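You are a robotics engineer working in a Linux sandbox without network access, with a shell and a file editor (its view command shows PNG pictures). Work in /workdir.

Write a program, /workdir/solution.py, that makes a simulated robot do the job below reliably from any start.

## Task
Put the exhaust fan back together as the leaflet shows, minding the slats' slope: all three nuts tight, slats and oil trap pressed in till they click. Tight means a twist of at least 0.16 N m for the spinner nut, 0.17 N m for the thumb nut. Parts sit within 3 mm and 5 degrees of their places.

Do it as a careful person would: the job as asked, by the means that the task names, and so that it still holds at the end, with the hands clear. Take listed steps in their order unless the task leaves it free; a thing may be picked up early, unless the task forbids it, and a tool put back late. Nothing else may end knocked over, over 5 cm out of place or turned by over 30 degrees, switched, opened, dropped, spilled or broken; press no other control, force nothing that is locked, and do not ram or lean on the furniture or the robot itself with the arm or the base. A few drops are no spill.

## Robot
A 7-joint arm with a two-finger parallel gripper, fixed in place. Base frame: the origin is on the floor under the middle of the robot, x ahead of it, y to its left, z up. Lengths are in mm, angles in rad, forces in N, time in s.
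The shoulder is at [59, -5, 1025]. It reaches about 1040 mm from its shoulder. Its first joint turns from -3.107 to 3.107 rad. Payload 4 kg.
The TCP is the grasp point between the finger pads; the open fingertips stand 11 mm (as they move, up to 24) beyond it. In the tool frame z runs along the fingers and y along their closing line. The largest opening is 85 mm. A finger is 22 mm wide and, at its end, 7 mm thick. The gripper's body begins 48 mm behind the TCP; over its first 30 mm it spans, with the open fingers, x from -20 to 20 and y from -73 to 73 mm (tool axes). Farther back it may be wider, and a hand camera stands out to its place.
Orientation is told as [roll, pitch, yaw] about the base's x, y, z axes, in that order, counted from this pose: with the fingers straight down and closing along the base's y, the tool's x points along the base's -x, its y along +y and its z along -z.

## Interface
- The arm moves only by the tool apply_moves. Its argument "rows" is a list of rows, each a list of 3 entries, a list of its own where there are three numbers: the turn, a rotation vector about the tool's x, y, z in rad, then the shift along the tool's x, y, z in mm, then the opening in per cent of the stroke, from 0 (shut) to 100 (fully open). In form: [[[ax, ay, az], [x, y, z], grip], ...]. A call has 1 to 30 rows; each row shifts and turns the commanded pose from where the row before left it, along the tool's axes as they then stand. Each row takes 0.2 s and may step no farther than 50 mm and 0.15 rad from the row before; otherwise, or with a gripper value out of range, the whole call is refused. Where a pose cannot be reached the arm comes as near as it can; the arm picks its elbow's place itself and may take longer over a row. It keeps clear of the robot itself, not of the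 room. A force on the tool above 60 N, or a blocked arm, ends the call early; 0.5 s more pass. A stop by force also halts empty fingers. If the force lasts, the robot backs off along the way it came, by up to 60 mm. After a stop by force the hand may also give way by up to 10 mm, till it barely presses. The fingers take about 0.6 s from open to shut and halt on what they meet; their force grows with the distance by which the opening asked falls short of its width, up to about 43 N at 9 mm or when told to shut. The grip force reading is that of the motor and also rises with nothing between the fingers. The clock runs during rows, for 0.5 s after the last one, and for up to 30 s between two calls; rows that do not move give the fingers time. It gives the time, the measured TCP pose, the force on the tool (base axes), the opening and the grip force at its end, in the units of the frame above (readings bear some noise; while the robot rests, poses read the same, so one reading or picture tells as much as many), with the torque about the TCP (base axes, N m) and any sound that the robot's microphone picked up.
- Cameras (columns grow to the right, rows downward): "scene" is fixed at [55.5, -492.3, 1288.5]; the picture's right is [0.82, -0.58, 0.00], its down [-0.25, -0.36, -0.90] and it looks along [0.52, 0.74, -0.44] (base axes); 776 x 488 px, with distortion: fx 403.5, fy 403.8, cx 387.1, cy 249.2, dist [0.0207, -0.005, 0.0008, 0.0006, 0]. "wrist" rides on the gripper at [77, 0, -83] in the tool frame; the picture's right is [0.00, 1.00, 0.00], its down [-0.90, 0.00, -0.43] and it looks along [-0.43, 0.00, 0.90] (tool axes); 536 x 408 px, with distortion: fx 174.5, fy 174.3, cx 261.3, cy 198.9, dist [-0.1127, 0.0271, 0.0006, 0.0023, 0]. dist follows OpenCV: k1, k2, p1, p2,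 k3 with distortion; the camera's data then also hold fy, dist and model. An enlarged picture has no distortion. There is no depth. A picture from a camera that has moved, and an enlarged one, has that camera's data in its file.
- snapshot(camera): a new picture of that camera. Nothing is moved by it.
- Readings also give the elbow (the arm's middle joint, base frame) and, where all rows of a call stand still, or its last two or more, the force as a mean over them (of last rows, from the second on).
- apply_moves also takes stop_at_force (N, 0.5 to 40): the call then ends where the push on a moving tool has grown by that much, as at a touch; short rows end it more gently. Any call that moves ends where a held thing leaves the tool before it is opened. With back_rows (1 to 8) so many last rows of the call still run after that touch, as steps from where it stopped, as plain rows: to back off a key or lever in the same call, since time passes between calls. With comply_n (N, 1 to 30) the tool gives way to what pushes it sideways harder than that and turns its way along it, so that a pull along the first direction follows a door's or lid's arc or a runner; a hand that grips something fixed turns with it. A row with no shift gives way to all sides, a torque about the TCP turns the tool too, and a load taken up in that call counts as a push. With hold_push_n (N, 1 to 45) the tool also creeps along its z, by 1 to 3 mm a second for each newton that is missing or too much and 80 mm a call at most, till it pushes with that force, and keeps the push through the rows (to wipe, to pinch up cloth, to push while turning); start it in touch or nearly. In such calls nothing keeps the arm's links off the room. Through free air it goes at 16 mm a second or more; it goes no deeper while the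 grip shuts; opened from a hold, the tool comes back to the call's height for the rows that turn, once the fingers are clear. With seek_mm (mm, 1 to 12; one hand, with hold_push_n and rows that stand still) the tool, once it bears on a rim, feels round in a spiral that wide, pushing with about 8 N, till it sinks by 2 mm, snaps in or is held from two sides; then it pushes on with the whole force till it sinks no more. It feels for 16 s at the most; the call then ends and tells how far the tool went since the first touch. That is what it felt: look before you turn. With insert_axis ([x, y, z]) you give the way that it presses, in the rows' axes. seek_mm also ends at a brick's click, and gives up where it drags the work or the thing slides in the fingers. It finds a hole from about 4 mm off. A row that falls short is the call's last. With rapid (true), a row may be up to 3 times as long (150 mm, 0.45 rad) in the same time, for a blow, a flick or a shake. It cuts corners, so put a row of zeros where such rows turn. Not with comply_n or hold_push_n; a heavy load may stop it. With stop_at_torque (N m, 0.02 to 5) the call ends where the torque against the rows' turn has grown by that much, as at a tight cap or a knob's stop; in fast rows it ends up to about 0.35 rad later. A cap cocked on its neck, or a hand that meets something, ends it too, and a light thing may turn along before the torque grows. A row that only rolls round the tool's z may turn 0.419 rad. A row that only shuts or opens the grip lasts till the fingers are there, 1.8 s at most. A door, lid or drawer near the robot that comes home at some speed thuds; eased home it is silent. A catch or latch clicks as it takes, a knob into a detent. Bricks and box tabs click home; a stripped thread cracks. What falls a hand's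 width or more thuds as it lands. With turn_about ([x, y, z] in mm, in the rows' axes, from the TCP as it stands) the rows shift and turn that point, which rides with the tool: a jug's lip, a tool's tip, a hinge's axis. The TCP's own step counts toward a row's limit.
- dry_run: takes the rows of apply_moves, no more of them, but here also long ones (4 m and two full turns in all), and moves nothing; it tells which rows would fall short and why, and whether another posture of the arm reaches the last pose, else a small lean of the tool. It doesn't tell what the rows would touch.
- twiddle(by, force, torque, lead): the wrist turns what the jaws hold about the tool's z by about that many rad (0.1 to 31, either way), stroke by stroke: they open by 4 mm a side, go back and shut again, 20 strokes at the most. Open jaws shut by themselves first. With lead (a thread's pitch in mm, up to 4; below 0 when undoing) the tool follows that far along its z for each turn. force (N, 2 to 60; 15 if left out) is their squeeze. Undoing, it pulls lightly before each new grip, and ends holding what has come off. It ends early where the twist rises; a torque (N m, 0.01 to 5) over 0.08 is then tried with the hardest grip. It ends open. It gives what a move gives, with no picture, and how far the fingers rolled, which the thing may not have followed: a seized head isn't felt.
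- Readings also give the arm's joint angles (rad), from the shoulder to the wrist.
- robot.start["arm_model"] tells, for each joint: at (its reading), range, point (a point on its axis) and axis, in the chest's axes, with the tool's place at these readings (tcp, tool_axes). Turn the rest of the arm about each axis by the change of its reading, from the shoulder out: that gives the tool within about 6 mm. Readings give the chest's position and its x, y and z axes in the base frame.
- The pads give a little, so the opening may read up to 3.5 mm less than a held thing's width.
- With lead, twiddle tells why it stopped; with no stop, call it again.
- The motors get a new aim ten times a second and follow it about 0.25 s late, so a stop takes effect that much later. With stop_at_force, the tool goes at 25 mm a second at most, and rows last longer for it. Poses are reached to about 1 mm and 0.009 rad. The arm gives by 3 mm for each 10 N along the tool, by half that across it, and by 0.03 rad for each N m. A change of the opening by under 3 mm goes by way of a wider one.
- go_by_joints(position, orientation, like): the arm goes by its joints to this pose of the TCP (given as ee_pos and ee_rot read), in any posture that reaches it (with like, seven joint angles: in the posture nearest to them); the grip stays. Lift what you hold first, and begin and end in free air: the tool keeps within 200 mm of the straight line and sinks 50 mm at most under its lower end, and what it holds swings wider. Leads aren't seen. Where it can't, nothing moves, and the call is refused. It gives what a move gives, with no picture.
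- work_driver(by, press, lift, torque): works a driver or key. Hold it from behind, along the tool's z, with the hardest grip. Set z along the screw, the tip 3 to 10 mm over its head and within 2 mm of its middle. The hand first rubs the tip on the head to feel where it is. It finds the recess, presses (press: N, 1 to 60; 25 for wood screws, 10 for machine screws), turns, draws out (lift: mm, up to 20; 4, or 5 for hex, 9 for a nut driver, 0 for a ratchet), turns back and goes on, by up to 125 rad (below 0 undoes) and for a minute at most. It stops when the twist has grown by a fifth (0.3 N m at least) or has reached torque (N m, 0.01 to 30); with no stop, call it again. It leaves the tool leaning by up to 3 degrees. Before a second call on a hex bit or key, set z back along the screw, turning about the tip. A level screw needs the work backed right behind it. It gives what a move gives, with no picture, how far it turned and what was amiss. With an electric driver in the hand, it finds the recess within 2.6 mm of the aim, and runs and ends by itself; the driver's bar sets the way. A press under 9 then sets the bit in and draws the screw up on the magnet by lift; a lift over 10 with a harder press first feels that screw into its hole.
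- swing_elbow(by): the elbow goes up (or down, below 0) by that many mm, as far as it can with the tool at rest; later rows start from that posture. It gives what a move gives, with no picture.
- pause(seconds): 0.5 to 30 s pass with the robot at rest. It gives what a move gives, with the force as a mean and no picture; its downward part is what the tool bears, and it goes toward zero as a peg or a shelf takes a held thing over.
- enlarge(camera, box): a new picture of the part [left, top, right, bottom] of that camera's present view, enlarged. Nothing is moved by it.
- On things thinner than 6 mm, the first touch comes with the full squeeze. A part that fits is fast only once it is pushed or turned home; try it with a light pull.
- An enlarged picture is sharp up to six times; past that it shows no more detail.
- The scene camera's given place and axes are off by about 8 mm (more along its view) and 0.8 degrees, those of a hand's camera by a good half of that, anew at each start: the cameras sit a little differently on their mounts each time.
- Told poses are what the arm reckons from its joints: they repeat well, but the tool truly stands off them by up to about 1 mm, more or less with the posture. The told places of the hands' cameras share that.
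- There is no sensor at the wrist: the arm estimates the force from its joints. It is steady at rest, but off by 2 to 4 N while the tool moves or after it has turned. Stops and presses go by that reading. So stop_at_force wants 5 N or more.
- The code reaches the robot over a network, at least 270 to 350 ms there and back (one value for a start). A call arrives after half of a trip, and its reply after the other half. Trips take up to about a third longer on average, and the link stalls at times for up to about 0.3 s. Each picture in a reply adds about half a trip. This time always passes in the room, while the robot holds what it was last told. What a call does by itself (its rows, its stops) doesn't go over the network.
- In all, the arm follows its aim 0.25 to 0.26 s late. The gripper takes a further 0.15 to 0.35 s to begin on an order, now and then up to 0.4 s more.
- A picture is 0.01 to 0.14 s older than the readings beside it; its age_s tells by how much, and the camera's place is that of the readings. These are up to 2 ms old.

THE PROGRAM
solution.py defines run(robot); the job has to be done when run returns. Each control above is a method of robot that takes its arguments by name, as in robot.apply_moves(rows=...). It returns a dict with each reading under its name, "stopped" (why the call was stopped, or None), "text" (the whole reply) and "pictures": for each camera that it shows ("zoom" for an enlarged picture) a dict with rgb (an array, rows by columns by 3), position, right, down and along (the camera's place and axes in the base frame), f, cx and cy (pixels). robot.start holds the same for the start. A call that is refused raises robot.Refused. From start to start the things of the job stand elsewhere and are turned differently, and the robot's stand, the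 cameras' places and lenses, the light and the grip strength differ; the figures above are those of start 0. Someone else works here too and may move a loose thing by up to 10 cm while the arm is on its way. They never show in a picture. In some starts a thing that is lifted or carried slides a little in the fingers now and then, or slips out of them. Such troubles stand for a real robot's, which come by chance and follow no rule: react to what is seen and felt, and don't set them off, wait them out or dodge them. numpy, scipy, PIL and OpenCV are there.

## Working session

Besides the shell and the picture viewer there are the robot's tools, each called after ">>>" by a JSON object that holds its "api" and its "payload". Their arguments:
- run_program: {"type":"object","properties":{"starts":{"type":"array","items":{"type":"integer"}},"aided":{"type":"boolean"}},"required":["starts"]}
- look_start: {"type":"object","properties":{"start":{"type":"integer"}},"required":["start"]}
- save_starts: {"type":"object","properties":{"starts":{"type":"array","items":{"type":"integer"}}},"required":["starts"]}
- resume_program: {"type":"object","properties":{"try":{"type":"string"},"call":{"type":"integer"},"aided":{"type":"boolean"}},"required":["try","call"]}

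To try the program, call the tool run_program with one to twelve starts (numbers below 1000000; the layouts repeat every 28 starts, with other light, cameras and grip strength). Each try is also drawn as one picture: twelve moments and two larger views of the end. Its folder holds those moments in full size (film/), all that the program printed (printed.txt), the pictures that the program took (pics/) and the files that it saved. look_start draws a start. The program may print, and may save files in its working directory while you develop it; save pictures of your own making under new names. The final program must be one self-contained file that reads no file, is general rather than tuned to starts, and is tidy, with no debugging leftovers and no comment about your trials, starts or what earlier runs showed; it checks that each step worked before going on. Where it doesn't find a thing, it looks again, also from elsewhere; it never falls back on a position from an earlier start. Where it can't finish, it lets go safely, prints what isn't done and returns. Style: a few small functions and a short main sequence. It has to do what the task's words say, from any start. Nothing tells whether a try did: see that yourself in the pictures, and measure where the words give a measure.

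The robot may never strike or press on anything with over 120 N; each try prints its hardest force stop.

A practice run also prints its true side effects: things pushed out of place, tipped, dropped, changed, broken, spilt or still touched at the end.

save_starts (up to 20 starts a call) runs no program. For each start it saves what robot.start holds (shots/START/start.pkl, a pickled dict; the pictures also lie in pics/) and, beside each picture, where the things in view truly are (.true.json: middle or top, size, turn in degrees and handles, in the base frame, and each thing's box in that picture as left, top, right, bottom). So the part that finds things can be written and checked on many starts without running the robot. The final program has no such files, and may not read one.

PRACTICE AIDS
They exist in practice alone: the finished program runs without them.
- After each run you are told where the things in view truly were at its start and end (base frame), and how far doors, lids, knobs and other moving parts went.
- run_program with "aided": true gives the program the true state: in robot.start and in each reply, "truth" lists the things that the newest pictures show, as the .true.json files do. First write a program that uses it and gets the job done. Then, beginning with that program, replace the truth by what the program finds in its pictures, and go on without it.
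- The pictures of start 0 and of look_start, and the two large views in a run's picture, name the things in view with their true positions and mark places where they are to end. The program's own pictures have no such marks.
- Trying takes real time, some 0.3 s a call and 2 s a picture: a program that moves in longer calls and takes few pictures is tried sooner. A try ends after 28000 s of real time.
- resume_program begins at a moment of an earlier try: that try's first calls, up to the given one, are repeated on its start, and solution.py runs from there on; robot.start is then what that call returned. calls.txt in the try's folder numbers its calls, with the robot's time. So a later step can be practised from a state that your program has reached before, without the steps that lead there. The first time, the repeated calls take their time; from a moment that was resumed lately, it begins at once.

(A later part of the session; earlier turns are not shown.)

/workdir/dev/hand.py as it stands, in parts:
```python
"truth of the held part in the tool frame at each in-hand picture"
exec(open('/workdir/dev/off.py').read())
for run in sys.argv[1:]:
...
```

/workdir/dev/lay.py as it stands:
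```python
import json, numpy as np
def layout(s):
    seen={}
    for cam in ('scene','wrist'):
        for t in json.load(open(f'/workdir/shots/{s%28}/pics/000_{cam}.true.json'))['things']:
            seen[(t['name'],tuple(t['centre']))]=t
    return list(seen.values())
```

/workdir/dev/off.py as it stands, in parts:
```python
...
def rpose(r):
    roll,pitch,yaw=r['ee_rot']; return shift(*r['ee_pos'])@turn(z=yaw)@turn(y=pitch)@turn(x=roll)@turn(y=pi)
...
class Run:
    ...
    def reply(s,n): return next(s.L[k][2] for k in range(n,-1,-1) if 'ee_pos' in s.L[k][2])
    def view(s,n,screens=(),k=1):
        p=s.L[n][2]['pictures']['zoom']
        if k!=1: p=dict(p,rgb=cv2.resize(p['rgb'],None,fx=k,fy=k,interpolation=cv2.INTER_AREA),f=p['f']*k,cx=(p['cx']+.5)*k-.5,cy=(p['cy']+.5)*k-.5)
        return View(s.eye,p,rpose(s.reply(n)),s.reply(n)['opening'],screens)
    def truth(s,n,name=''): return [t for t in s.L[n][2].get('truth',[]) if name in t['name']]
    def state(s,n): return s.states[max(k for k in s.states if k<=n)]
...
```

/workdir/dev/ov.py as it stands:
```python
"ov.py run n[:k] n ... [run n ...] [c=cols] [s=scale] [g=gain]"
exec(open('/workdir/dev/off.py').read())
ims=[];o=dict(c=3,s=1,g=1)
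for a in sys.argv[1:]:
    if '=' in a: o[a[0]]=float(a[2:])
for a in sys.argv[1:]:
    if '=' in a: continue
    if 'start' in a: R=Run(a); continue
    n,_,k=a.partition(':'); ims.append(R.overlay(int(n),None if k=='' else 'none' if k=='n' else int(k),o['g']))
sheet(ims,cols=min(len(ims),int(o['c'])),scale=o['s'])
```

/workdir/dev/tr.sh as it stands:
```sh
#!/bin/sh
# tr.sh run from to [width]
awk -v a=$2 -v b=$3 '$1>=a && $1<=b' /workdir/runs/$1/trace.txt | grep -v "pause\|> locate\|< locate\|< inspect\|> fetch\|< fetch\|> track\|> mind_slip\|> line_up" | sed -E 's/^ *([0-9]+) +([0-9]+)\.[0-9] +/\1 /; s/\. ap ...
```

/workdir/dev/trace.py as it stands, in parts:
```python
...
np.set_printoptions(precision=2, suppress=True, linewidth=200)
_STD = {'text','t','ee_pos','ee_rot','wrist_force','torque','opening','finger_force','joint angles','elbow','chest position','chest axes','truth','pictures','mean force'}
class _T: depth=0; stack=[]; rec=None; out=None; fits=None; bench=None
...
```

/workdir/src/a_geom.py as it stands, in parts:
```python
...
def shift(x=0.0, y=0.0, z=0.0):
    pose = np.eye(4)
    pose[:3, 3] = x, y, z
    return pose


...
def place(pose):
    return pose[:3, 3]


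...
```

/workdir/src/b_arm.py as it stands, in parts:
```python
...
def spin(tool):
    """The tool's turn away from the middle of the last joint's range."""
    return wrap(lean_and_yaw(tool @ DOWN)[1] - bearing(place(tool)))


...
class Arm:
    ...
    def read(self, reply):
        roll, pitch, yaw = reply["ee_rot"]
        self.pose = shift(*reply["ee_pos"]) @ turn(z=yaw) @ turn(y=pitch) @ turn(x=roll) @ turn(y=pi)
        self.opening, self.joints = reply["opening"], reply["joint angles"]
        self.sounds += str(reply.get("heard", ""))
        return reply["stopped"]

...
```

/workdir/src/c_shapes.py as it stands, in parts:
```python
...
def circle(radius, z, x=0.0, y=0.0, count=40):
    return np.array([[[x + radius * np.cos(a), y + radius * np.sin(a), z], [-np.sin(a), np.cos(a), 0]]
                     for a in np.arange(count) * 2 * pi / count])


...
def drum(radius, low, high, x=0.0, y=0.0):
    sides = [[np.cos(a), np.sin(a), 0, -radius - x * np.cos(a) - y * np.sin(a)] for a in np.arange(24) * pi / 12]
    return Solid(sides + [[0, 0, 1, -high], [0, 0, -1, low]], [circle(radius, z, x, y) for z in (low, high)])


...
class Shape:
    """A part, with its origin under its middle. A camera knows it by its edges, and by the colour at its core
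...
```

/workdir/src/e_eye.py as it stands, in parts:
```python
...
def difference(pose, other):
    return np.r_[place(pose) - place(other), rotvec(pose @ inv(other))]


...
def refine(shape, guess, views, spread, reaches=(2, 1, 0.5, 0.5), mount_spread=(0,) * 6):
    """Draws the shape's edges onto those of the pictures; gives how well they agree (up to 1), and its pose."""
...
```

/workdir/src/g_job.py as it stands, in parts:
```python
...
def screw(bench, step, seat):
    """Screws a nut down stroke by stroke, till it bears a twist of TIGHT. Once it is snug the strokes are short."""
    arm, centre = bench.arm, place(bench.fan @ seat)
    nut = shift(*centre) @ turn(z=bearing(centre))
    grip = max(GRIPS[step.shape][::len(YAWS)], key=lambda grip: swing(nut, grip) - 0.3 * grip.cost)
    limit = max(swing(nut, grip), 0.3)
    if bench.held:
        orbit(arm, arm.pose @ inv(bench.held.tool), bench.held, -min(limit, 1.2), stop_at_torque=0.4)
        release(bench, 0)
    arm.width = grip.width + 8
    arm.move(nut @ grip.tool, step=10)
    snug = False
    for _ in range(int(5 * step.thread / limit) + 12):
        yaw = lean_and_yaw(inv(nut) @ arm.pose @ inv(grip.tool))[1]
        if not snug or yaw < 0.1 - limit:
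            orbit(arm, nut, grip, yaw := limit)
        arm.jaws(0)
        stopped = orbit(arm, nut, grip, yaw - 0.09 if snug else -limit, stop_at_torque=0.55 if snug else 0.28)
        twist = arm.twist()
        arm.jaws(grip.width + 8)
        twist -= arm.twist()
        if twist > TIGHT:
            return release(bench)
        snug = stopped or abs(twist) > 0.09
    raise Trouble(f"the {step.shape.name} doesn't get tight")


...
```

View /workdir/view/a.png

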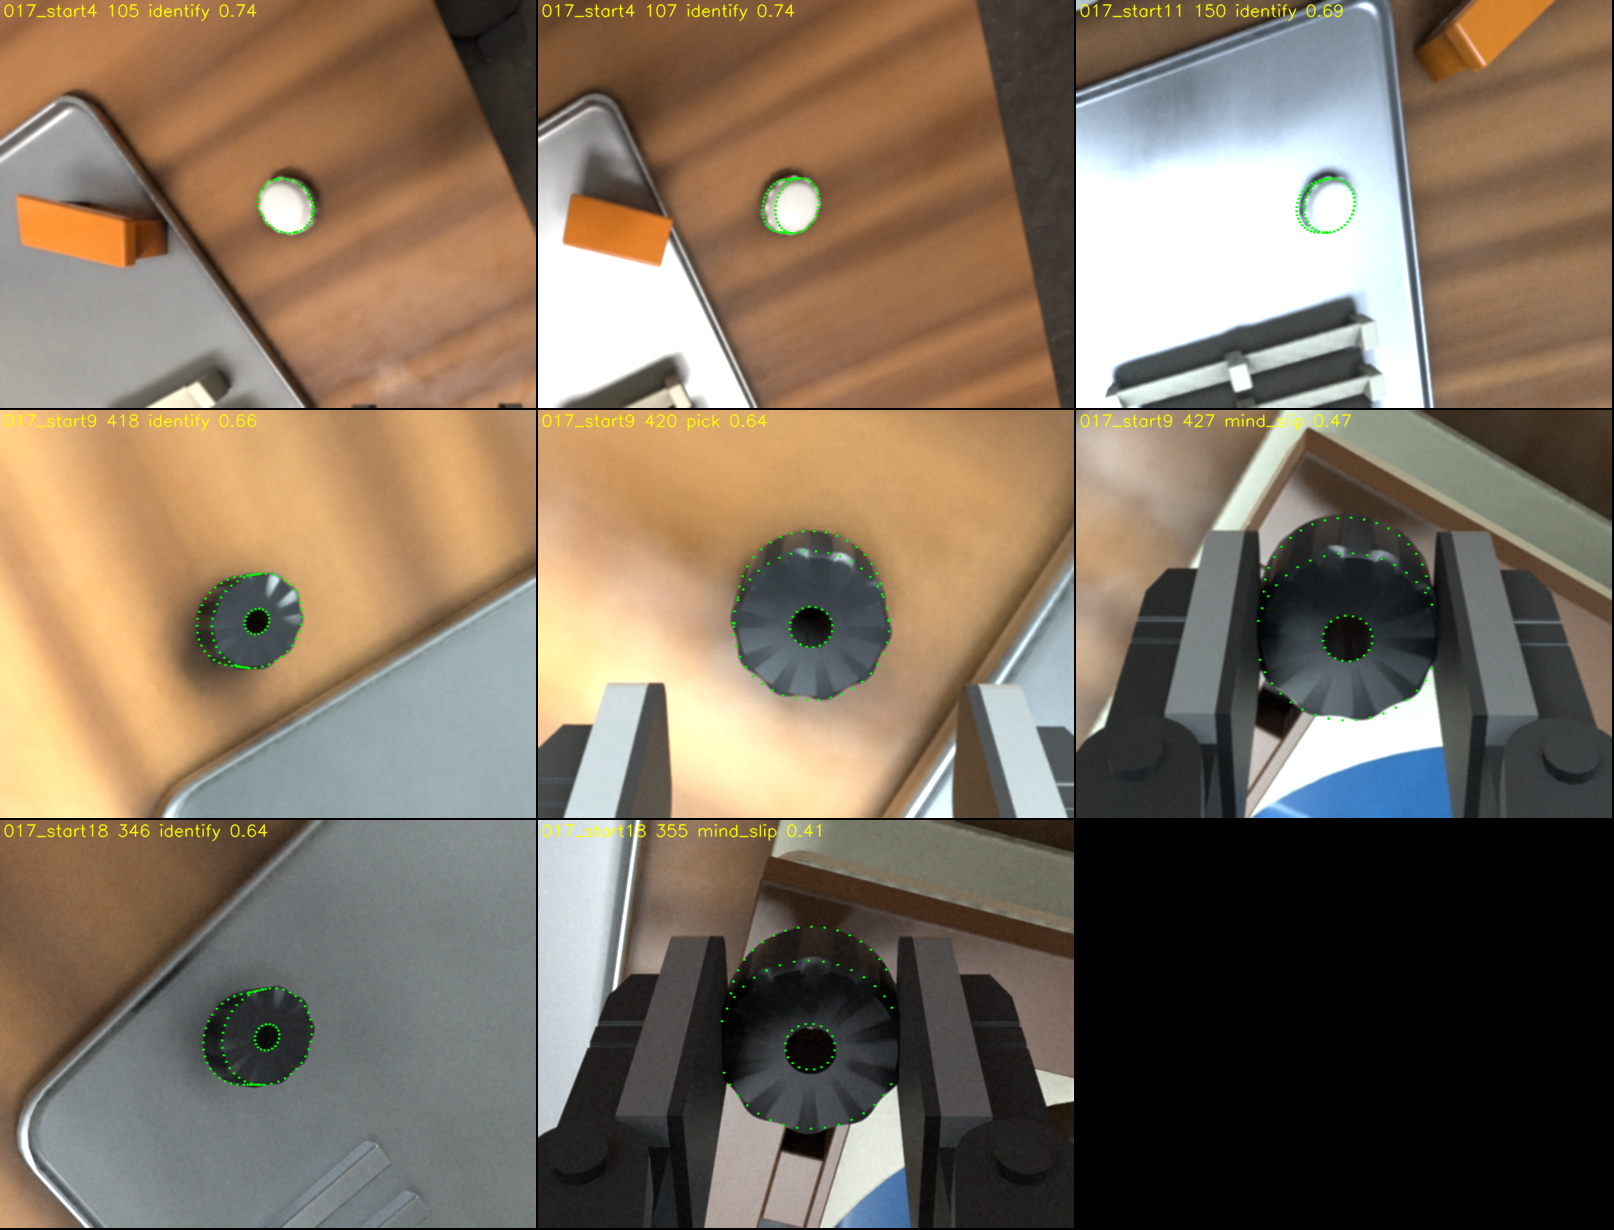

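```bash
cd /workdir && cat > dev/strokes.py <<'E'
"one line a stroke"
exec(open('/workdir/dev/off.py').read())
R=Run(sys.argv[1]); a,b=map(int,sys.argv[2:4])
for n in range(a,min(b,len(R.L)-6)):
    name,kw,r=R.L[n]
    if 'stop_at_torque' in kw:
        p=R.reply(n-1); A,B=rpose(p),rpose(r); tw=[R.L[k][2]['torque'][2] for k in range(n+1,n+6) if R.L[k][0]=='pause']
        print(n,f"yaw {spin(A):.2f}>{spin(B):.2f}",'S' if r['stopped'] else '-',f"tw {np.mean(tw[:2])-np.mean(tw[2:]):+.2f}" if len(tw)==4 else '','op',p['opening'],r['opening'],place(B).round(1),'F',np.array(r['wrist_force']).round(0),r.get('heard',''))
E
python3 dev/strokes.py 017_start9 110 400; echo; python3 dev/strokes.py 017_start18 620 860
```

```text
119 yaw -0.11>-1.31 -  op 30.8 29.6 [624.4 209.4 848.3] F [-1. -2.  8.] 
125 yaw 2.40>-2.40 - tw +0.01 op 31.3 31.3 [624.7 208.5 840.5] F [0. 1. 2.] 
133 yaw 2.40>0.13 S tw -0.01 op 30.8 30.4 [624.3 208.5 840.6] F [2. 0. 2.] 
140 yaw 0.13>0.04 - tw +0.01 op 30.4 30.4 [624.2 208.6 840.6] F [-2. -2.  1.] 
148 yaw 2.40>0.60 S tw +0.04 op 30.4 29.9 [625.  209.4 840.7] F [2. 3. 1.] 
155 yaw 0.61>0.52 - tw +0.14 op 29.9 29.9 [625.1 209.3 840.7] F [0. 1. 0.] 
162 yaw 0.52>0.43 - tw -0.00 op 29.9 29.9 [624.7 209.1 841.1] F [ 0. -1.  0.] 
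170 yaw 2.40>1.15 S tw -0.03 op 32.0 32.0 [624.9 207.5 841. ] F [0. 1. 2.] 
177 yaw 1.15>1.07 - tw +0.04 op 32.0 32.0 [624.8 207.5 841.1] F [-0. -2.  1.] 
185 yaw 2.39>1.31 S tw -0.04 op 30.8 29.9 [624.8 208.9 841.7] F [1. 4. 1.] 
192 yaw 1.31>1.22 - tw -0.01 op 29.6 29.6 [624.8 208.9 841.8] F [1. 0. 3.] 
200 yaw 2.40>0.08 S tw -0.02 op 32.0 32.0 [624.8 208.6 841.1] F [4. 0. 2.] 
207 yaw 0.08>-0.01 - tw +0.04 op 32.0 32.0 [624.8 208.6 841.1] F [0. 0. 2.] 
215 yaw 2.40>1.73 S tw -0.05 op 32.0 32.0 [625.  208.5 840.8] F [1. 0. 2.] 
222 yaw 1.73>1.64 - tw +0.15 op 32.0 32.0 [624.8 208.5 840.7] F [-1. -0.  1.] 
229 yaw 1.64>1.55 - tw -0.25 op 32.0 32.0 [624.9 208.5 840.8] F [-2. -4.  1.] 
236 yaw 1.55>1.46 - tw -0.00 op 32.0 32.0 [624.8 209.1 841.4] F [1. 1. 0.] 
244 yaw 2.40>1.40 S tw +0.01 op 31.3 31.3 [624.8 208.6 840.5] F [ 0. -1.  1.] 
251 yaw 1.41>1.31 - tw -0.07 op 30.8 30.8 [624.8 208.6 840.6] F [-0.  0.  1.] 
259 yaw 2.40>-2.40 - tw -0.02 op 31.3 29.6 [624.9 208.9 841.1] F [-1.  1.  2.] 
267 yaw 2.40>-2.41 - tw -0.00 op 30.8 29.6 [624.9 208.8 840.7] F [-2. -2.  0.] 
275 yaw 2.39>-2.40 - tw -0.01 op 30.4 29.6 [624.5 208.2 840.5] F [-0. -1.  1.] 
283 yaw 2.40>2.03 S tw +0.02 op 30.4 29.6 [625.  208.8 840.8] F [1. 0. 1.] 
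290 yaw 2.04>1.94 - tw -0.04 op 29.6 29.6 [625.1 208.7 840.8] F [-2.  2.  1.] 
298 yaw 2.40>-2.40 - tw +0.09 op 32.0 32.0 [625.  209.  840.4] F [ 1. -1. -0.] 
306 yaw 2.40>1.10 S tw +0.03 op 31.6 31.3 [624.6 208.6 841.3] F [ 0. -2.  3.] 
313 yaw 1.10>1.02 - tw +0.11 op 31.3 31.6 [624.7 209.3 841.2] F [2. 0. 0.] 
320 yaw 1.02>0.93 - tw +0.04 op 31.6 32.0 [624.6 208.7 840.9] F [-3. -1.  2.] 
328 yaw 2.40>2.02 S tw +0.04 op 32.0 30.4 [623.3 210.2 840.7] F [-2.  1. -0.] 
347 yaw 2.40>1.95 S tw +0.03 op 32.0 31.3 [623.8 209.8 840.6] F [ 0. -1.  2.] 
354 yaw 1.96>1.88 - tw +0.19 op 30.8 31.3 [623.9 209.9 840.8] F [-5. -0.  3.] 
361 yaw 1.87>1.79 - tw +0.08 op 31.6 31.6 [624.6 209.  841. ] F [-1. -3. -0.] 
369 yaw 2.40>2.02 S tw +0.10 op 32.0 30.4 [623.5 210.  840.5] F [1. 0. 0.] 
376 yaw 2.02>1.93 - tw +0.16 op 29.9 30.8 [623.7 209.9 840.4] F [-1.  2. -0.] 
383 yaw 1.93>1.85 - tw +0.26 op 30.8 31.6 [624.5 209.  841.2] F [0. 1. 1.] 

636 yaw 1.44>0.70 -  op 23.1 23.1 [764.5  29.8 873.7] F [8. 0. 9.] 
643 yaw 2.40>1.62 S tw +0.08 op 23.7 23.7 [764.   29.1 868.7] F [-1.  0.  2.] 
650 yaw 1.61>1.53 - tw +0.03 op 23.1 23.1 [764.   29.  868.7] F [-4. -3.  2.] 
658 yaw 2.40>1.40 S tw +0.01 op 23.1 23.1 [764.9  28.9 867.4] F [0. 0. 0.] 
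665 yaw 1.40>1.32 - tw -0.07 op 23.1 23.1 [764.8  28.8 867.4] F [-2. -1.  2.] 
673 yaw 2.40>-2.40 - tw +0.08 op 24.9 24.9 [764.6  29.  867.7] F [-2. -5.  0.] 
681 yaw 2.41>0.34 S tw -0.02 op 24.9 24.9 [766.9  30.1 868.4] F [-1. -0.  3.] 
688 yaw 0.34>0.25 - tw +0.07 op 24.9 24.9 [766.8  30.  868.5] F [ 6.  0. -2.] 
696 yaw 2.40>-2.41 - tw +0.22 op 24.3 24.0 [763.5  27.5 865.8] F [-5. -3.  0.] 
733 yaw 0.00>-2.40 - tw +0.10 op 26.4 26.1 [764.3  31.5 867.4] F [-3. -2.  4.] 
741 yaw 2.40>2.31 - tw -0.07 op 35.7 33.9 [765.9  29.  866.3] F [5. 0. 2.] 
749 yaw 2.39>0.79 S tw +0.17 op 25.2 24.0 [766.6  24.5 870.3] F [-0.  0.  1.] 
756 yaw 0.78>0.70 - tw +0.04 op 20.1 20.1 [767.6  23.3 874.1] F [ 5. -7. 12.] 
764 yaw 2.40>1.25 S tw -0.02 op 27.9 27.9 [765.6  37.6 865.4] F [-1.  1.  2.] 
771 yaw 1.25>1.17 - tw +0.10 op 25.5 25.2 [766.6  31.8 868.7] F [4. 4. 6.] 
778 yaw 1.17>1.09 - tw -0.04 op 19.5 19.5 [768.6  30.  874.8] F [12.  2. 15.] 
786 yaw 2.39>1.72 S tw +0.10 op 37.5 27.9 [760.8  32.6 865.8] F [-1.  1. -0.] 
793 yaw 1.72>1.63 - tw -0.04 op 25.2 25.2 [763.5  32.  869.1] F [-5.  4.  8.] 
801 yaw 2.41>0.06 S tw +0.21 op 27.9 27.9 [766.8  20.1 865.5] F [0. 2. 3.] 
808 yaw 0.06>-0.03 - tw +0.23 op 24.0 24.0 [766.9  18.9 870.3] F [  3. -12.  10.] 
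```

```bash
cd /workdir && dev/tr.sh 017_start15 149 175; dev/tr.sh 017_start18 629 642;  dev/tr.sh 017_start18 703 722
```

```text
149 . 27 [697.2 167.3 866.0] F [-0.38 -1.2 -0.74] Tz -0.06 op 30.0 
150 ~ spinner nut [v150] 0.39 [0.29 0.05 0. ] [ 0. -0. 0.]
150 ~ spinner nut [v150] 0.52 [ 2.51 0.09 -2.59] [ 0. -0. 0.]
150 ~ spinner nut [v150] 0.55 [ 2.32 0.1 -5.3 ] [ 0. -0. -0.]
150 ~ spinner nut [v150] 0.54 [ 1.94 0.2 -7.68] [ 0. -0. -0.]
151 ~ housing [v151] 0.97 [ 0.11 -0.02 -0.02] [-0. 0. -0.04]
152 . 6 [695.9 167.1 851.4] F [-0.52 -0.49 1.15] Tz -0.06 op 30.0 
153 . 3 [695.7 168.4 851.2] F [-0.09 -1.01 0.81] Tz -0.09 op 30.0 
154 . 3 [695.8 167.3 851.3] F [-0.89 -0.82 0.27] Tz -0.17 op 30.0 
154 < line_up <695.96 167.55 838.41 y12.0 l0.1> 
154 truth [([685.0 169.0 795.0] -93.0 0) ([699.0 168.0 850.0] 127.0 1)]
155 . 9 {_force: 10} [695.9 167.0 848.3] F [-5.3 -2.99 5.92] Tz 0.18 op 29.5 
156 . 5 {push_n: 8 eek_mm: 3} [692.2 163.8 847.4] F [0.6 -0.18 6.62] Tz 0.18 op 29.5 [the tool went since the first touch: [-3.8 -3.1 -0.8]]
157 . 5 {_force: 15} [692.1 163.8 847.4] F [1.95 2.53 7.18] Tz -0.02 op 29.5 
158 . 7 {torque: 0.4} [692.7 164.6 847.2] F [-1.3 -2.1 10.3] Tz -0.01 op 29.5 
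158 > release 0
159 . 3 [692.7 164.6 847.2] F [0.45 -0.52 1.8] Tz 0.0 op 42.0 
160 . 3 [692.8 164.6 847.2] F [0.48 -0.47 1.6] Tz 0.0 op 42.0 
161 . 14 [698.9 168.9 834.7] F [-1.28 -3.05 1.25] Tz 0.1 op 38.9 
162 . 11 [698.9 168.9 840.7] F [-0.3 0.9 0.6] Tz -0.29 op 38.9 
163 . 3 [697.6 163.4 840.7] F [-4.35 -2.57 1.33] Tz -0.13 op 7.6 
164 . 19 {torque: 0.28} [697.9 167.5 840.7] F [-0.6 -3.4 1.9] Tz 0.15 op 7.6 [stop 9: TORQUE
167 . 3 [697.9 167.5 840.6] F [-0.79 -3.05 2.15] Tz 0.2 op 39.1 
170 . 3 [697.9 167.5 840.7] F [-0.7 -3.54 2.45] Tz 0.15 op 7.6 
171 . 3 {torque: 0.55} [698.0 167.6 840.6] F [-2.5 -1.7 0.0] Tz -0.03 op 7.2 
174 . 3 [699.0 168.2 841.0] F [-0.93 -0.82 -0.3] Tz -0.07 op 39.1 
629 . 1 [765.2 28.4 893.0] F [1.22 -0.07 1.25] Tz 0.17 op 23.7 
630 ~ thumb nut [v630] 0.42 [ 0.1 -0.2 -0. ] [-0. -0. -0.]
630 ~ thumb nut [v630] 0.66 [ 1.66 0.4 -1.82] [-0. 4.27 0. ]
630 ~ thumb nut [v630] 0.66 [ 1.63 0.39 -4.77] [-0. 4.28 0. ]
630 ~ thumb nut [v630] 0.32 [-1.21 0.43 -5.35] [ 0. -26.75 0. ]
631 ~ frame [v631] 0.90 [-0.1 2.43 0.01] [0. 0. 0.13]
632 . 16 [764.7 31.3 880.2] F [0.54 0.18 1.36] Tz 0.07 op 23.7 
633 . 3 [764.4 31.1 880.7] F [1.14 0.11 0.66] Tz 0.06 op 23.7 
633 < line_up <764.39 30.89 866.62 y85.1 l4.6> 
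633 truth [([664.0 129.0 795.0] -95.0 0) ([780.0 211.0 848.0] -107.0 0) ([765.0 28.0 873.0] -32.0 0)]
634 . 11 {_force: 10} [765.3 31.0 873.9] F [0.77 1.79 3.77] Tz 0.16 op 23.1 
635 . 5 {_force: 15} [765.2 31.0 873.8] F [4.7 0.17 7.9] Tz 0.0 op 23.1 
636 . 13 {torque: 0.4} [764.5 29.8 873.7] F [8.3 0.3 8.6] Tz 0.04 op 23.1 [out of reach approached as far as the arm can: row 8 (row 8: joint 4 at its
636 > release 0
637 . 3 [764.5 29.8 873.8] F [0.2 0.46 -0.09] Tz -0.07 op 35.7 
638 . 3 [759.6 30.8 865.8] F [0.39 -0.3 0.6] Tz 0.05 op 35.7 
639 . 3 [762.5 29.7 873.8] F [-0.4 -0.14 -0.64] Tz -0.12 op 35.7 
640 . 8 [765.0 30.4 868.2] F [0.41 0.11 -0.44] Tz -0.03 op 32.4 
641 . 11 [764.9 31.1 868.1] F [1.2 -0.2 -1.3] Tz -0.18 op 32.4 
642 . 3 [763.9 28.9 868.9] F [-1.73 -2.86 -0.23] Tz -0.38 op 23.7 
703 . 7 [764.8 30.4 907.3] F [-2.01 1.04 -0.27] Tz -0.07 op 41.1 
703 > check thumb nut <91.00 94.00 100.30 y0.0 l0.0>
704 ~ frame [v704] 0.79 [-0.38 -0.28 -0.06] [-0. -0. -0.13]
705 < height_on 4.98 
705 !! check the thumb nut is not seen in its place
705 > free_hand 
705 > release 
706 . 3 [764.8 30.6 907.2] F [-1.25 0.88 -0.18] Tz -0.11 op 49.2 
707 . 6 [753.2 29.8 947.7] F [-0.71 0.64 0.4] Tz 0.07 op 49.2 
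707 > has_arrived thumb nut <91.00 94.00 100.30 y0.0 l0.0>
708 . 24 [632.0 47.1 977.7] F [-1.46 1.7 -0.07] Tz 0.08 op 49.2 
710 . 7 [600.4 192.0 978.0] F [-2.74 1.62 1.52] Tz 0.09 op 49.2 
711 ~ frame [v709 v711] 0.79 [ 0.42 0.12 -0.03] [-0. -0. -0.05]
711 ~ housing [v709 v711] 0.51 [-0.29 -1.75 -0.03] [-0. -0. 0.38]
712 . 6 [697.8 122.8 980.7] F [-2.06 1.56 2.14] Tz 0.15 op 49.2 
714 . 9 [704.5 -63.0 981.9] F [-1.87 2.5 1.27] Tz 0.15 op 49.2 
715 < height_on 4.68 
715 < has_arrived True 
716 . 18 [765.7 33.3 876.2] F [-5.73 3.87 13.63] Tz 0.2 op 36.9 
717 . 3 [766.0 33.4 875.0] F [-6.3 8.64 19.54] Tz 0.26 op 38.1 
718 . 3 [766.9 29.6 869.1] F [-3.1 0.9 2.7] Tz -0.02 op 37.2 [stop 2: the held thing left the tool
718 > free_hand 
718 > release 
719 . 3 [766.2 31.6 870.1] F [-3.5 2.16 5.09] Tz 0.27 op 50.1 
720 . 6 [766.5 30.4 906.8] F [-0.14 1.38 2.47] Tz 0.02 op 45.9 
720 > has_arrived thumb nut <91.00 94.00 100.30 y0.0 l0.0>
721 . 9 [630.6 45.2 978.0] F [-2.45 1.98 1.33] Tz 0.06 op 45.9 
```

```bash
cd /workdir && grep -l crack runs/01[67]*/trace.txt; grep -h "went since" runs/01[67]*/trace.txt | sed 's/.*went since//' | cut -c1-200; dev/tr.sh 017_start1 273 275; dev/tr.sh 017_start11 343 352;  dev/tr.sh 017_start11 86 93;
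```

```text
 the first touch: [-3.7, -0.9, -13.9]', 'stopped in row 5: it sank and bears again, or is held from two sides; the commanded pose is now the measured one']
 the first touch: [-1.5, -1.8, -7.2]', 'stopped in row 5: it sank and bears again, or is held from two sides; the commanded pose is now the measured one']
 the first touch: [-1.2, 0.3, -1.0]']
 the first touch: [-1.3, -4.0, -0.6]']
 the first touch: [1.0, 0.6, -0.4]', 'stopped in row 5: it sank and bears again, or is held from two sides; the commanded pose is now the measured one']
 the first touch: [-3.8, -3.1, -0.8]']
 the first touch: [-2.3, -0.5, -0.3]', 'stopped in row 5: it sank and bears again, or is held from two sides; the commanded pose is now the measured one']
 the first touch: [-1.2, -0.7, -0.1]', 'stopped in row 5: it sank and bears again, or is held from two sides; the commanded pose is now the measured one']
 the first touch: [-1.4, -0.5, -0.1]', 'stopped in row 5: it sank and bears again, or is held from two sides; the commanded pose is now the measured one']
 the first touch: [-1.4, -0.4, -0.1]', 'stopped in row 5: it sank and bears again, or is held from two sides; the commanded pose is now the measured one']
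 the first touch: [-0.5, -0.3, -0.3]', 'stopped in row 5: it sank and bears again, or is held from two sides; the commanded pose is now the measured one']
273 . 21 [798.2 50.0 893.7] F [0.42 0.12 -0.21] Tz -0.14 op 23.1 
274 ~ thumb nut [v274] 0.46 [-0.04 -0.06 -0. ] [ 0. -0.01 0. ]
274 ~ thumb nut [v274] 0.63 [ 2.54 -0. -2.72] [0. 1.35 0. ]
274 ~ thumb nut [v274] 0.63 [ 2.51 -0. -5.67] [0. 1.39 0. ]
274 ~ thumb nut [v274] 0.38 [ 5.36 -0.18 -15.68] [ -0. -23.27 -0. ]
275 ~ frame [v275] 0.80 [-0.04 -0.11 -0.02] [ 0. 0. -0.04]
275 !! line_up the thumb nut cant be fitted as it is held
275 > free_hand 
275 > put_down <507.73 221.60 744.85 y-18.0 l0.0>
343 . 19 [540.6 259.6 894.4] F [0.05 0.05 -1.75] Tz 0.07 op 26.6 
344 ~ frame [v344] 0.85 [ 0.08 -0.06 -0. ] [0. 0. 0.]
344 ~ frame [v344] 0.85 [ 0. -0.04 -0.24] [ 0.09 -0.03 0.03]
344 ~ frame [v344] 0.85 [-0. -0.04 -3.22] [ 0.08 -0.03 0.02]
344 ~ frame [v344] 0.62 [-0.59 -0.05 -0.86] [0.08 3.11 0.08]
345 ~ housing [v345] 0.79 [-0.13 0.19 -0.02] [ 0. -0. 1.71]
346 . 5 [537.3 258.9 883.6] F [0.61 0.39 -1.22] Tz 0.09 op 26.6 
346 < line_up <537.54 258.79 853.72 y15.1 l17.0> 
346 truth [([554.0 171.0 795.0] -85.0 0) ([568.0 172.0 874.0] -77.0 0) ([595.0 440.0 746.0] -90.0 0)]
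347 . 11 {_force: 10} [537.3 258.4 873.5] F [-1.2 0.26 1.26] Tz -0.09 op 26.6 
348 . 13 {_force: 15} [537.6 259.0 857.8] F [-3.47 -1.51 12.03] Tz 0.02 op 27.7 
349 . 9 [537.8 258.4 883.0] F [-0.16 0.12 -2.85] Tz -0.08 op 27.7 
350 . 7 [537.7 259.3 894.7] F [0.82 0.46 -2.2] Tz 0.08 op 27.7 
351 ~ frame [v351] 0.45 [-0.31 -0.34 -0. ] [-0.11 0.02 0.09]
351 ~ frame [v351] 0.58 [ 0.25 -0.25 -0.62] [0.27 2.58 0.15]
351 ~ frame [v351] 0.64 [ 0.08 -0.32 -2.75] [0.64 2.95 0.22]
351 ~ frame [v351] 0.32 [ 0.08 -0.01 -0.25] [ 0.2 -0.04 0.27]
352 ~ housing [v352] 0.76 [ 0.28 -0.24 -0. ] [ 0. 0. -0.06]
86 . 9 {_force: 20} [588.4 635.4 777.6] F [0.21 0.53 0.79] Tz -0.08 op 37.4 
87 . 18 {_force: 8} [595.8 637.2 765.2] F [-0.2 -0.2 0.3] Tz 0.0 op 37.4 ["stop 16: FORCE
88 . 3 [592.7 636.4 765.3] F [0.5 0.1 1.49] Tz -0.03 op 37.4 
89 . 3 [593.2 636.2 766.4] F [0.62 -0.9 1.48] Tz 0.07 op 24.1 
90 ~ washer [v90] 0.62 [-0.12 0.08 -0.01] [ 0. -0.02 0. ]
91 . 6 [592.9 635.9 794.7] F [-1.01 -0.28 -0.16] Tz 0.12 op 24.1 
91 > insert washer <0.00 0.00 69.70 y0.0 l0.0>
92 . 25 [577.0 390.3 942.7] F [1.8 -1.2 1.0] Tz 0.02 op 0.0 [heard: thud stop 14: the held thing left the tool
92 !! line_up the arm was held up: stop 14: the held thing left the tool
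92 > free_hand 
92 > release 
93 . 3 [575.0 393.7 942.2] F [-0.51 -0.96 -1.14] Tz 0.05 op 11.9 
```

```bash
cd /workdir && dev/tr.sh 017_start4 132 146 | grep -v "~ spin"; python3 dev/strokes.py 017_start9 600 900 | grep -v "yaw 2.[34]"; python3 - <<'E'
exec(open('/workdir/dev/off.py').read())
for s in (9,15,1,4,11,18):
    R=Run(f'017_start{s}'); print(s,max(l[2].get('finger_force',0) for l in R.L),difference(inv(R.eye.told)@R.eye.mount,np.eye(4))*[1,1,1,1e3,1e3,1e3],place(R.state(30)['fan']))
E
```

```text
133 ~ housing [v133] 0.93 [-1.69 -0.94 0.01] [-0. 0. 0.01]
134 . 5 [629.9 149.8 853.5] F [-0.69 2.27 0.15] Tz -0.08 op 32.0 
135 . 3 [629.5 148.8 853.7] F [-0.68 1.65 0.26] Tz -0.17 op 32.0 
136 . 3 [629.4 149.8 854.4] F [-0.43 0.72 -0.51] Tz -0.14 op 32.0 
136 < line_up <629.58 149.29 840.82 y15.5 l0.3> 
136 truth [([617.0 150.0 795.0] -90.0 0) ([632.0 150.0 846.0] 103.0 1)]
137 . 9 {_force: 10} [629.8 149.7 850.9] F [-0.5 0.36 7.72] Tz 0.04 op 31.6 
138 . 5 {push_n: 8 eek_mm: 3} [628.7 149.3 850.7] F [-0.09 -0.58 8.73] Tz 0.01 op 31.6 [the tool went since the first touch: [-1.4 -0.4 -0.1] stop 5: 
139 . 5 [629.4 149.2 856.0] F [-0.13 -0.12 -12.48] Tz -0.04 op 31.6 
139 !! insert the spinner nut doesnt go in
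139 > free_hand 
139 > put_down <665.40 -316.43 742.83 y58.8 l17.9>
140 . 27 [659.4 -324.2 786.2] F [-0.34 1.37 1.33] Tz -0.06 op 31.6 
141 . 12 {_force: 10} [661.1 -324.0 770.6] F [-0.72 1.23 4.02] Tz -0.1 op 31.6 
141 > release 
142 . 3 [660.9 -324.1 770.6] F [0.05 -0.61 -0.51] Tz -0.09 op 43.2 
143 . 6 [653.9 -335.4 805.0] F [0.75 -1.94 -0.63] Tz 0.14 op 43.2 
143 > has_arrived spinner nut <0.00 0.00 73.70 y0.0 l0.0>
144 . 20 [584.2 63.5 974.6] F [-0.26 -1.06 -1.13] Tz -0.05 op 43.2 
146 . 7 [548.3 208.5 974.4] F [0.02 -0.74 -2.02] Tz 0.09 op 43.2 
600 yaw 1.40>-1.41 - tw -0.07 op 24.8 24.8 [719.3 300.2 869.5] F [-0.  3.  0.] 
608 yaw 1.40>-1.41 - tw -0.07 op 23.1 23.1 [719.5 299.4 869.1] F [ 4.  5. -0.] 
616 yaw 1.40>-1.40 - tw +0.01 op 24.8 24.8 [719.4 299.3 869.2] F [3. 5. 2.] 
624 yaw 1.40>-1.40 - tw +0.08 op 24.0 23.1 [719.  299.3 870.3] F [1. 2. 1.] 
632 yaw 1.40>-1.40 - tw -0.05 op 24.8 24.8 [719.9 298.6 869.1] F [1. 1. 0.] 
640 yaw 1.40>1.11 S tw -0.24 op 24.0 23.1 [720.7 294.9 870.1] F [-0.  2.  1.] 
647 yaw 1.11>1.02 - tw +0.19 op 23.1 23.1 [720.6 295.3 870.4] F [3. 1. 0.] 
654 yaw 1.02>0.94 - tw +0.17 op 23.1 23.1 [720.3 295.4 870.4] F [-0.  1.  0.] 
661 yaw 0.93>0.84 - tw +0.12 op 23.1 24.0 [720.4 295.1 869.9] F [ 2. -1.  2.] 
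668 yaw 0.84>0.75 - tw +0.17 op 24.0 24.5 [720.4 295.7 869.9] F [ 4.  1. -2.] 
675 yaw 0.74>0.66 - tw -0.01 op 24.5 24.8 [720.1 295.4 870.3] F [ 3. -1.  0.] 
683 yaw 1.40>-0.65 S tw +0.09 op 24.8 23.1 [718.7 297.  869.9] F [ 2. -0.  1.] 
690 yaw -0.65>-0.74 - tw +0.17 op 23.1 23.6 [718.7 297.3 869.9] F [-1. -1.  2.] 
697 yaw -0.75>-0.83 - tw -0.01 op 23.6 24.5 [718.9 297.4 869.9] F [ 1.  0. -0.] 
705 yaw 1.40>0.84 S tw +0.14 op 24.8 23.6 [720.1 294.6 869.3] F [2. 2. 1.] 
724 yaw 1.40>0.86 S tw +0.09 op 24.8 23.6 [720.6 295.6 869.4] F [1. 0. 0.] 
731 yaw 0.87>0.79 - tw +0.28 op 23.1 24.0 [720.5 295.7 869.4] F [-2.  1. -0.] 
754 yaw 1.30>0.88 S tw +0.08 op 24.8 23.1 [721.1 296.3 868.9] F [-1.  2. -1.] 
761 yaw 0.89>0.81 - tw +0.07 op 23.1 23.6 [721.  296.4 868.8] F [ 1.  4. -0.] 
769 yaw 1.30>0.06 S tw +0.05 op 24.8 23.1 [720.3 296.7 869.1] F [-1.  3.  0.] 
776 yaw 0.07>-0.02 - tw +0.10 op 23.1 24.0 [719.7 296.2 869. ] F [-1.  2.  0.] 
783 yaw -0.03>-0.12 - tw +0.21 op 24.0 24.5 [720.  296.7 869.2] F [-1.  2.  1.] 
790 yaw -0.12>-0.21 - tw +0.17 op 24.5 24.8 [719.7 296.6 869.4] F [-2.  2.  0.] 
797 yaw -0.21>-0.30 - tw +0.04 op 24.8 24.8 [720.6 296.9 869.2] F [-4.  3.  2.] 
805 yaw 1.30>0.87 S tw -0.01 op 24.8 23.1 [720.9 295.9 868.9] F [-3. -1. -1.] 
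812 yaw 0.88>0.80 - tw +0.11 op 23.1 23.6 [720.8 296.2 868.8] F [ 2. -1.  1.] 
819 yaw 0.80>0.70 - tw -0.09 op 23.6 24.5 [720.8 296.2 868.9] F [ 2.  3. -1.] 
827 yaw 1.30>0.80 S tw +0.25 op 24.8 23.6 [720.6 295.8 868.8] F [-1.  2.  0.] 
850 yaw 1.30>0.86 S tw -0.02 op 24.8 23.1 [720.6 296.  869.2] F [-1. -1.  2.] 
857 yaw 0.86>0.78 - tw +0.17 op 23.1 23.6 [720.7 296.8 869.1] F [-0.  0.  1.] 
864 yaw 0.78>0.69 - tw +0.08 op 23.6 24.5 [721.2 297.1 869.4] F [0. 0. 1.] 
872 yaw 1.30>-1.30 - tw -0.09 op 24.8 24.5 [720.1 298.5 869.3] F [1. 0. 0.] 
880 yaw 1.30>-0.77 S tw +0.26 op 24.8 23.6 [719.9 297.7 869.3] F [ 1.  2. -1.] 
9 20.7 [-1.99 -0.57 -4.04  1.55 -6.47 -3.88] [625.1  209.07 740.79]
15 28.6 [ 2.25  2.24 -5.18  5.03  7.23 -3.65] [699.59 168.24 740.71]
1 37.4 [ -1.39  -1.03  -6.26 -14.45  -1.81   4.72] [696.42 -33.72 741.4 ]
4 44.6 [ 4.61  1.99  0.04 -1.43  0.3   7.56] [633.71 149.79 740.57]
11 33.6 [ 1.22  0.66  1.18  2.56 -1.44 -0.55] [568.94 172.01 740.68]
18 22.6 [ 4.01  3.64  4.61 -4.13  0.81 -3.67] [680.16 126.93 740.54]
```

```bash
cd /workdir && python3 dev/ov.py 017_start9 428 739 740 748 017_start11 557 017_start9 392 g=1.5
```

```text
(no output)
```

View /workdir/view/a.png

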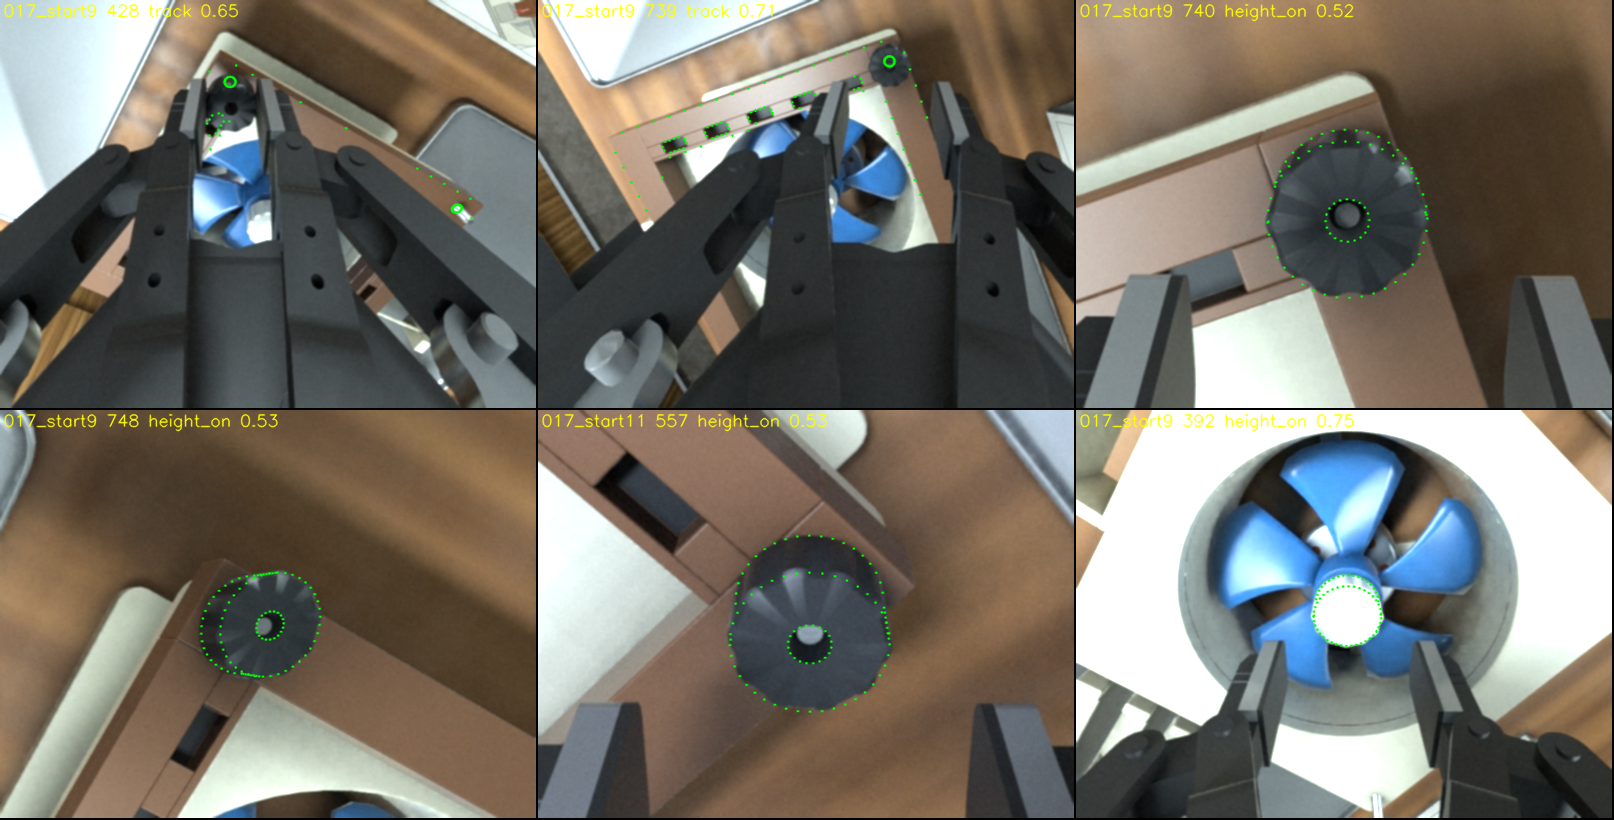

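```bash
cd /workdir && cat > /tmp/n.py <<'E'
exec(open('/workdir/dev/off.py').read())
name=sys.argv[1]
cases=[]
for s in (9,15,1,4,11,18):
    R=Run(f'017_start{s}'); dz=R.state(30)['fan'][2,3]-740; k=0
    for i,f in enumerate(R.F):
        if f[2]==name and f[1][-1]=='pick' and len(f[5])==3 and k<2:
            k+=1; t=min(R.truth(f[5][2][0],name),key=lambda t:norm(t['centre']-place(f[3])))
            P=shift(*t['centre'][:2],t['foot_top_z'][0]+dz); n=R.F[i+1][5][0][0]; n2=R.F[i+2][5][0][0]
            vs=[R.view(n) for n,_ in f[5]]+[R.view(n),R.view(n2)]; vs[-1].tool=vs[-2].tool
            cases.append((P,vs))
    del R
def make(p):
    r0,r1,h,x=p
    if name=='thumb nut': return Shape('s',[drum(min(r0,r1),0,h)],[circle(r0,0),circle(r1,h),circle(3.3,x,count=20)],circle(8,15,count=6),0,rounded=True)
    return Shape('s',[drum(min(r0,r1),x,h),drum(11,h,18),drum(5,18,21)],[circle(r0,x),circle(r1,h)],circle(8,15,count=6),0,rounded=True)
def ev(p):
    sh=make(p); return np.mean([refine(sh,P,vs,[1,1,.01,0,0,0],(2,1,.5))[0] for P,vs in cases])
p=np.array([12.1,12.1,13.6,13.6] if name=='thumb nut' else [15.5,15.5,13,0]); b=ev(p); print(len(cases),p,b)
for st in (.4,.2,.2):
    for i in range(4):
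        for d in (1,-1):
            while True:
                q=p.copy(); q[i]+=d*st*(1 if i<2 else 1.5); e=ev(q)
                if e>b: p,b=q,e
                else: break
    print(p,b,flush=True)
sh=make(p)
for P,vs in cases:
    s,Q=refine(sh,P,vs,[1,1,.01,0,0,0],(2,1,.5)); s2,Q2=refine(sh,Q,vs[:2],[4,4,4,.15,.15,0],(4,3,2,1,.5)); s3,Q3=refine(sh,Q,vs[-1:],[3,3,3,0,0,0],(2,1,.5,.3)); s4,Q4=refine(sh,Q,vs[-1:],[3,3,0,0,0,0],(2,1,.5,.3))
    print(f'{s:.2f} two {s2:.2f}',difference(Q2,Q)[:5],f'hand {s3:.2f}',difference(Q3,Q)[:3],f'{s4:.2f}',difference(Q4,Q)[:2])
E
(python3 /tmp/n.py "thumb nut" > /tmp/a.txt 2>&1 & python3 /tmp/n.py "spinner nut" > /tmp/b.txt 2>&1; wait; cat /tmp/a.txt /tmp/b.txt)
```

```text
7 [12.1 12.1 13.6 13.6] 0.461326709558674
[12.5 11.7 13.6 13.6] 0.5500772394550559
[12.7 11.7 13.6 13.6] 0.5543875835102623
[12.7 11.7 13.6 13.6] 0.5543875835102623
0.58 two 0.76 [-0.36  0.12 -0.73 -0.01  0.01] hand 0.61 [-0.12 -0.44 -1.  ] 0.56 [ 0.18 -0.2 ]
0.55 two 0.67 [ 0.1   0.13 -0.51 -0.01  0.01] hand 0.72 [ 0.28 -0.34 -0.59] 0.67 [-0.09 -0.2 ]
0.63 two 0.77 [-0.29 -0.02 -0.16 -0.    0.01] hand 0.68 [-0.03 -0.21 -0.11] 0.68 [ 0.03 -0.24]
0.48 two 0.75 [ 0.01 -0.25  0.11  0.   -0.  ] hand 0.69 [ 0.18 -1.3  -0.5 ] 0.67 [ 0.44 -1.21]
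0.62 two 0.76 [-0.1   0.36  0.76 -0.    0.01] hand 0.77 [-0.63 -0.26 -0.86] 0.73 [-0.01 -0.23]
0.49 two 0.75 [ 0.55 -0.33 -0.57 -0.01  0.01] hand 0.67 [-0.15  0.07 -0.15] 0.67 [-0.1   0.03]
0.54 two 0.72 [-0.05 -0.66 -0.84 -0.   -0.  ] hand 0.71 [ 0.15 -0.09 -0.27] 0.64 [-0.    0.01]
7 [15.5 15.5 13.   0. ] 0.5745669519379781
[16.3 15.9 11.2  0.6] 0.7049873996553996
[16.3 16.1 10.9  0.3] 0.7317039171861728
[16.3 16.3 10.6  0. ] 0.7362811615232113
0.80 two 0.85 [ 0.17  0.07  0.62 -0.   -0.01] hand 0.68 [ 0.09 -0.04  0.36] 0.69 [-0.1  -0.01]
0.64 two 0.83 [ 0.18 -0.07 -0.04  0.   -0.01] hand 0.54 [ 2.09 -1.25  0.73] 0.52 [ 1.74 -1.07]
0.76 two 0.83 [0.08 0.26 0.86 0.01 0.01] hand 0.79 [-1.08 -0.21 -0.08] 0.79 [-1.09 -0.23]
0.76 two 0.81 [-0.27  0.04 -0.54  0.01  0.  ] hand 0.64 [0.2  0.13 0.67] 0.64 [ 0.17 -0.07]
0.76 two 0.81 [-0.08 -0.14  0.51 -0.   -0.01] hand 0.69 [-0.13  0.39  0.34] 0.67 [-0.2   0.37]
0.67 two 0.79 [0.01 0.13 0.24 0.01 0.02] hand 0.49 [ 0.35 -0.47  0.59] 0.48 [ 0.08 -0.33]
0.76 two 0.80 [0.14 0.08 0.05 0.01 0.02] hand 0.62 [ 0.1  -0.12  0.22] 0.62 [-0.   -0.12]
```

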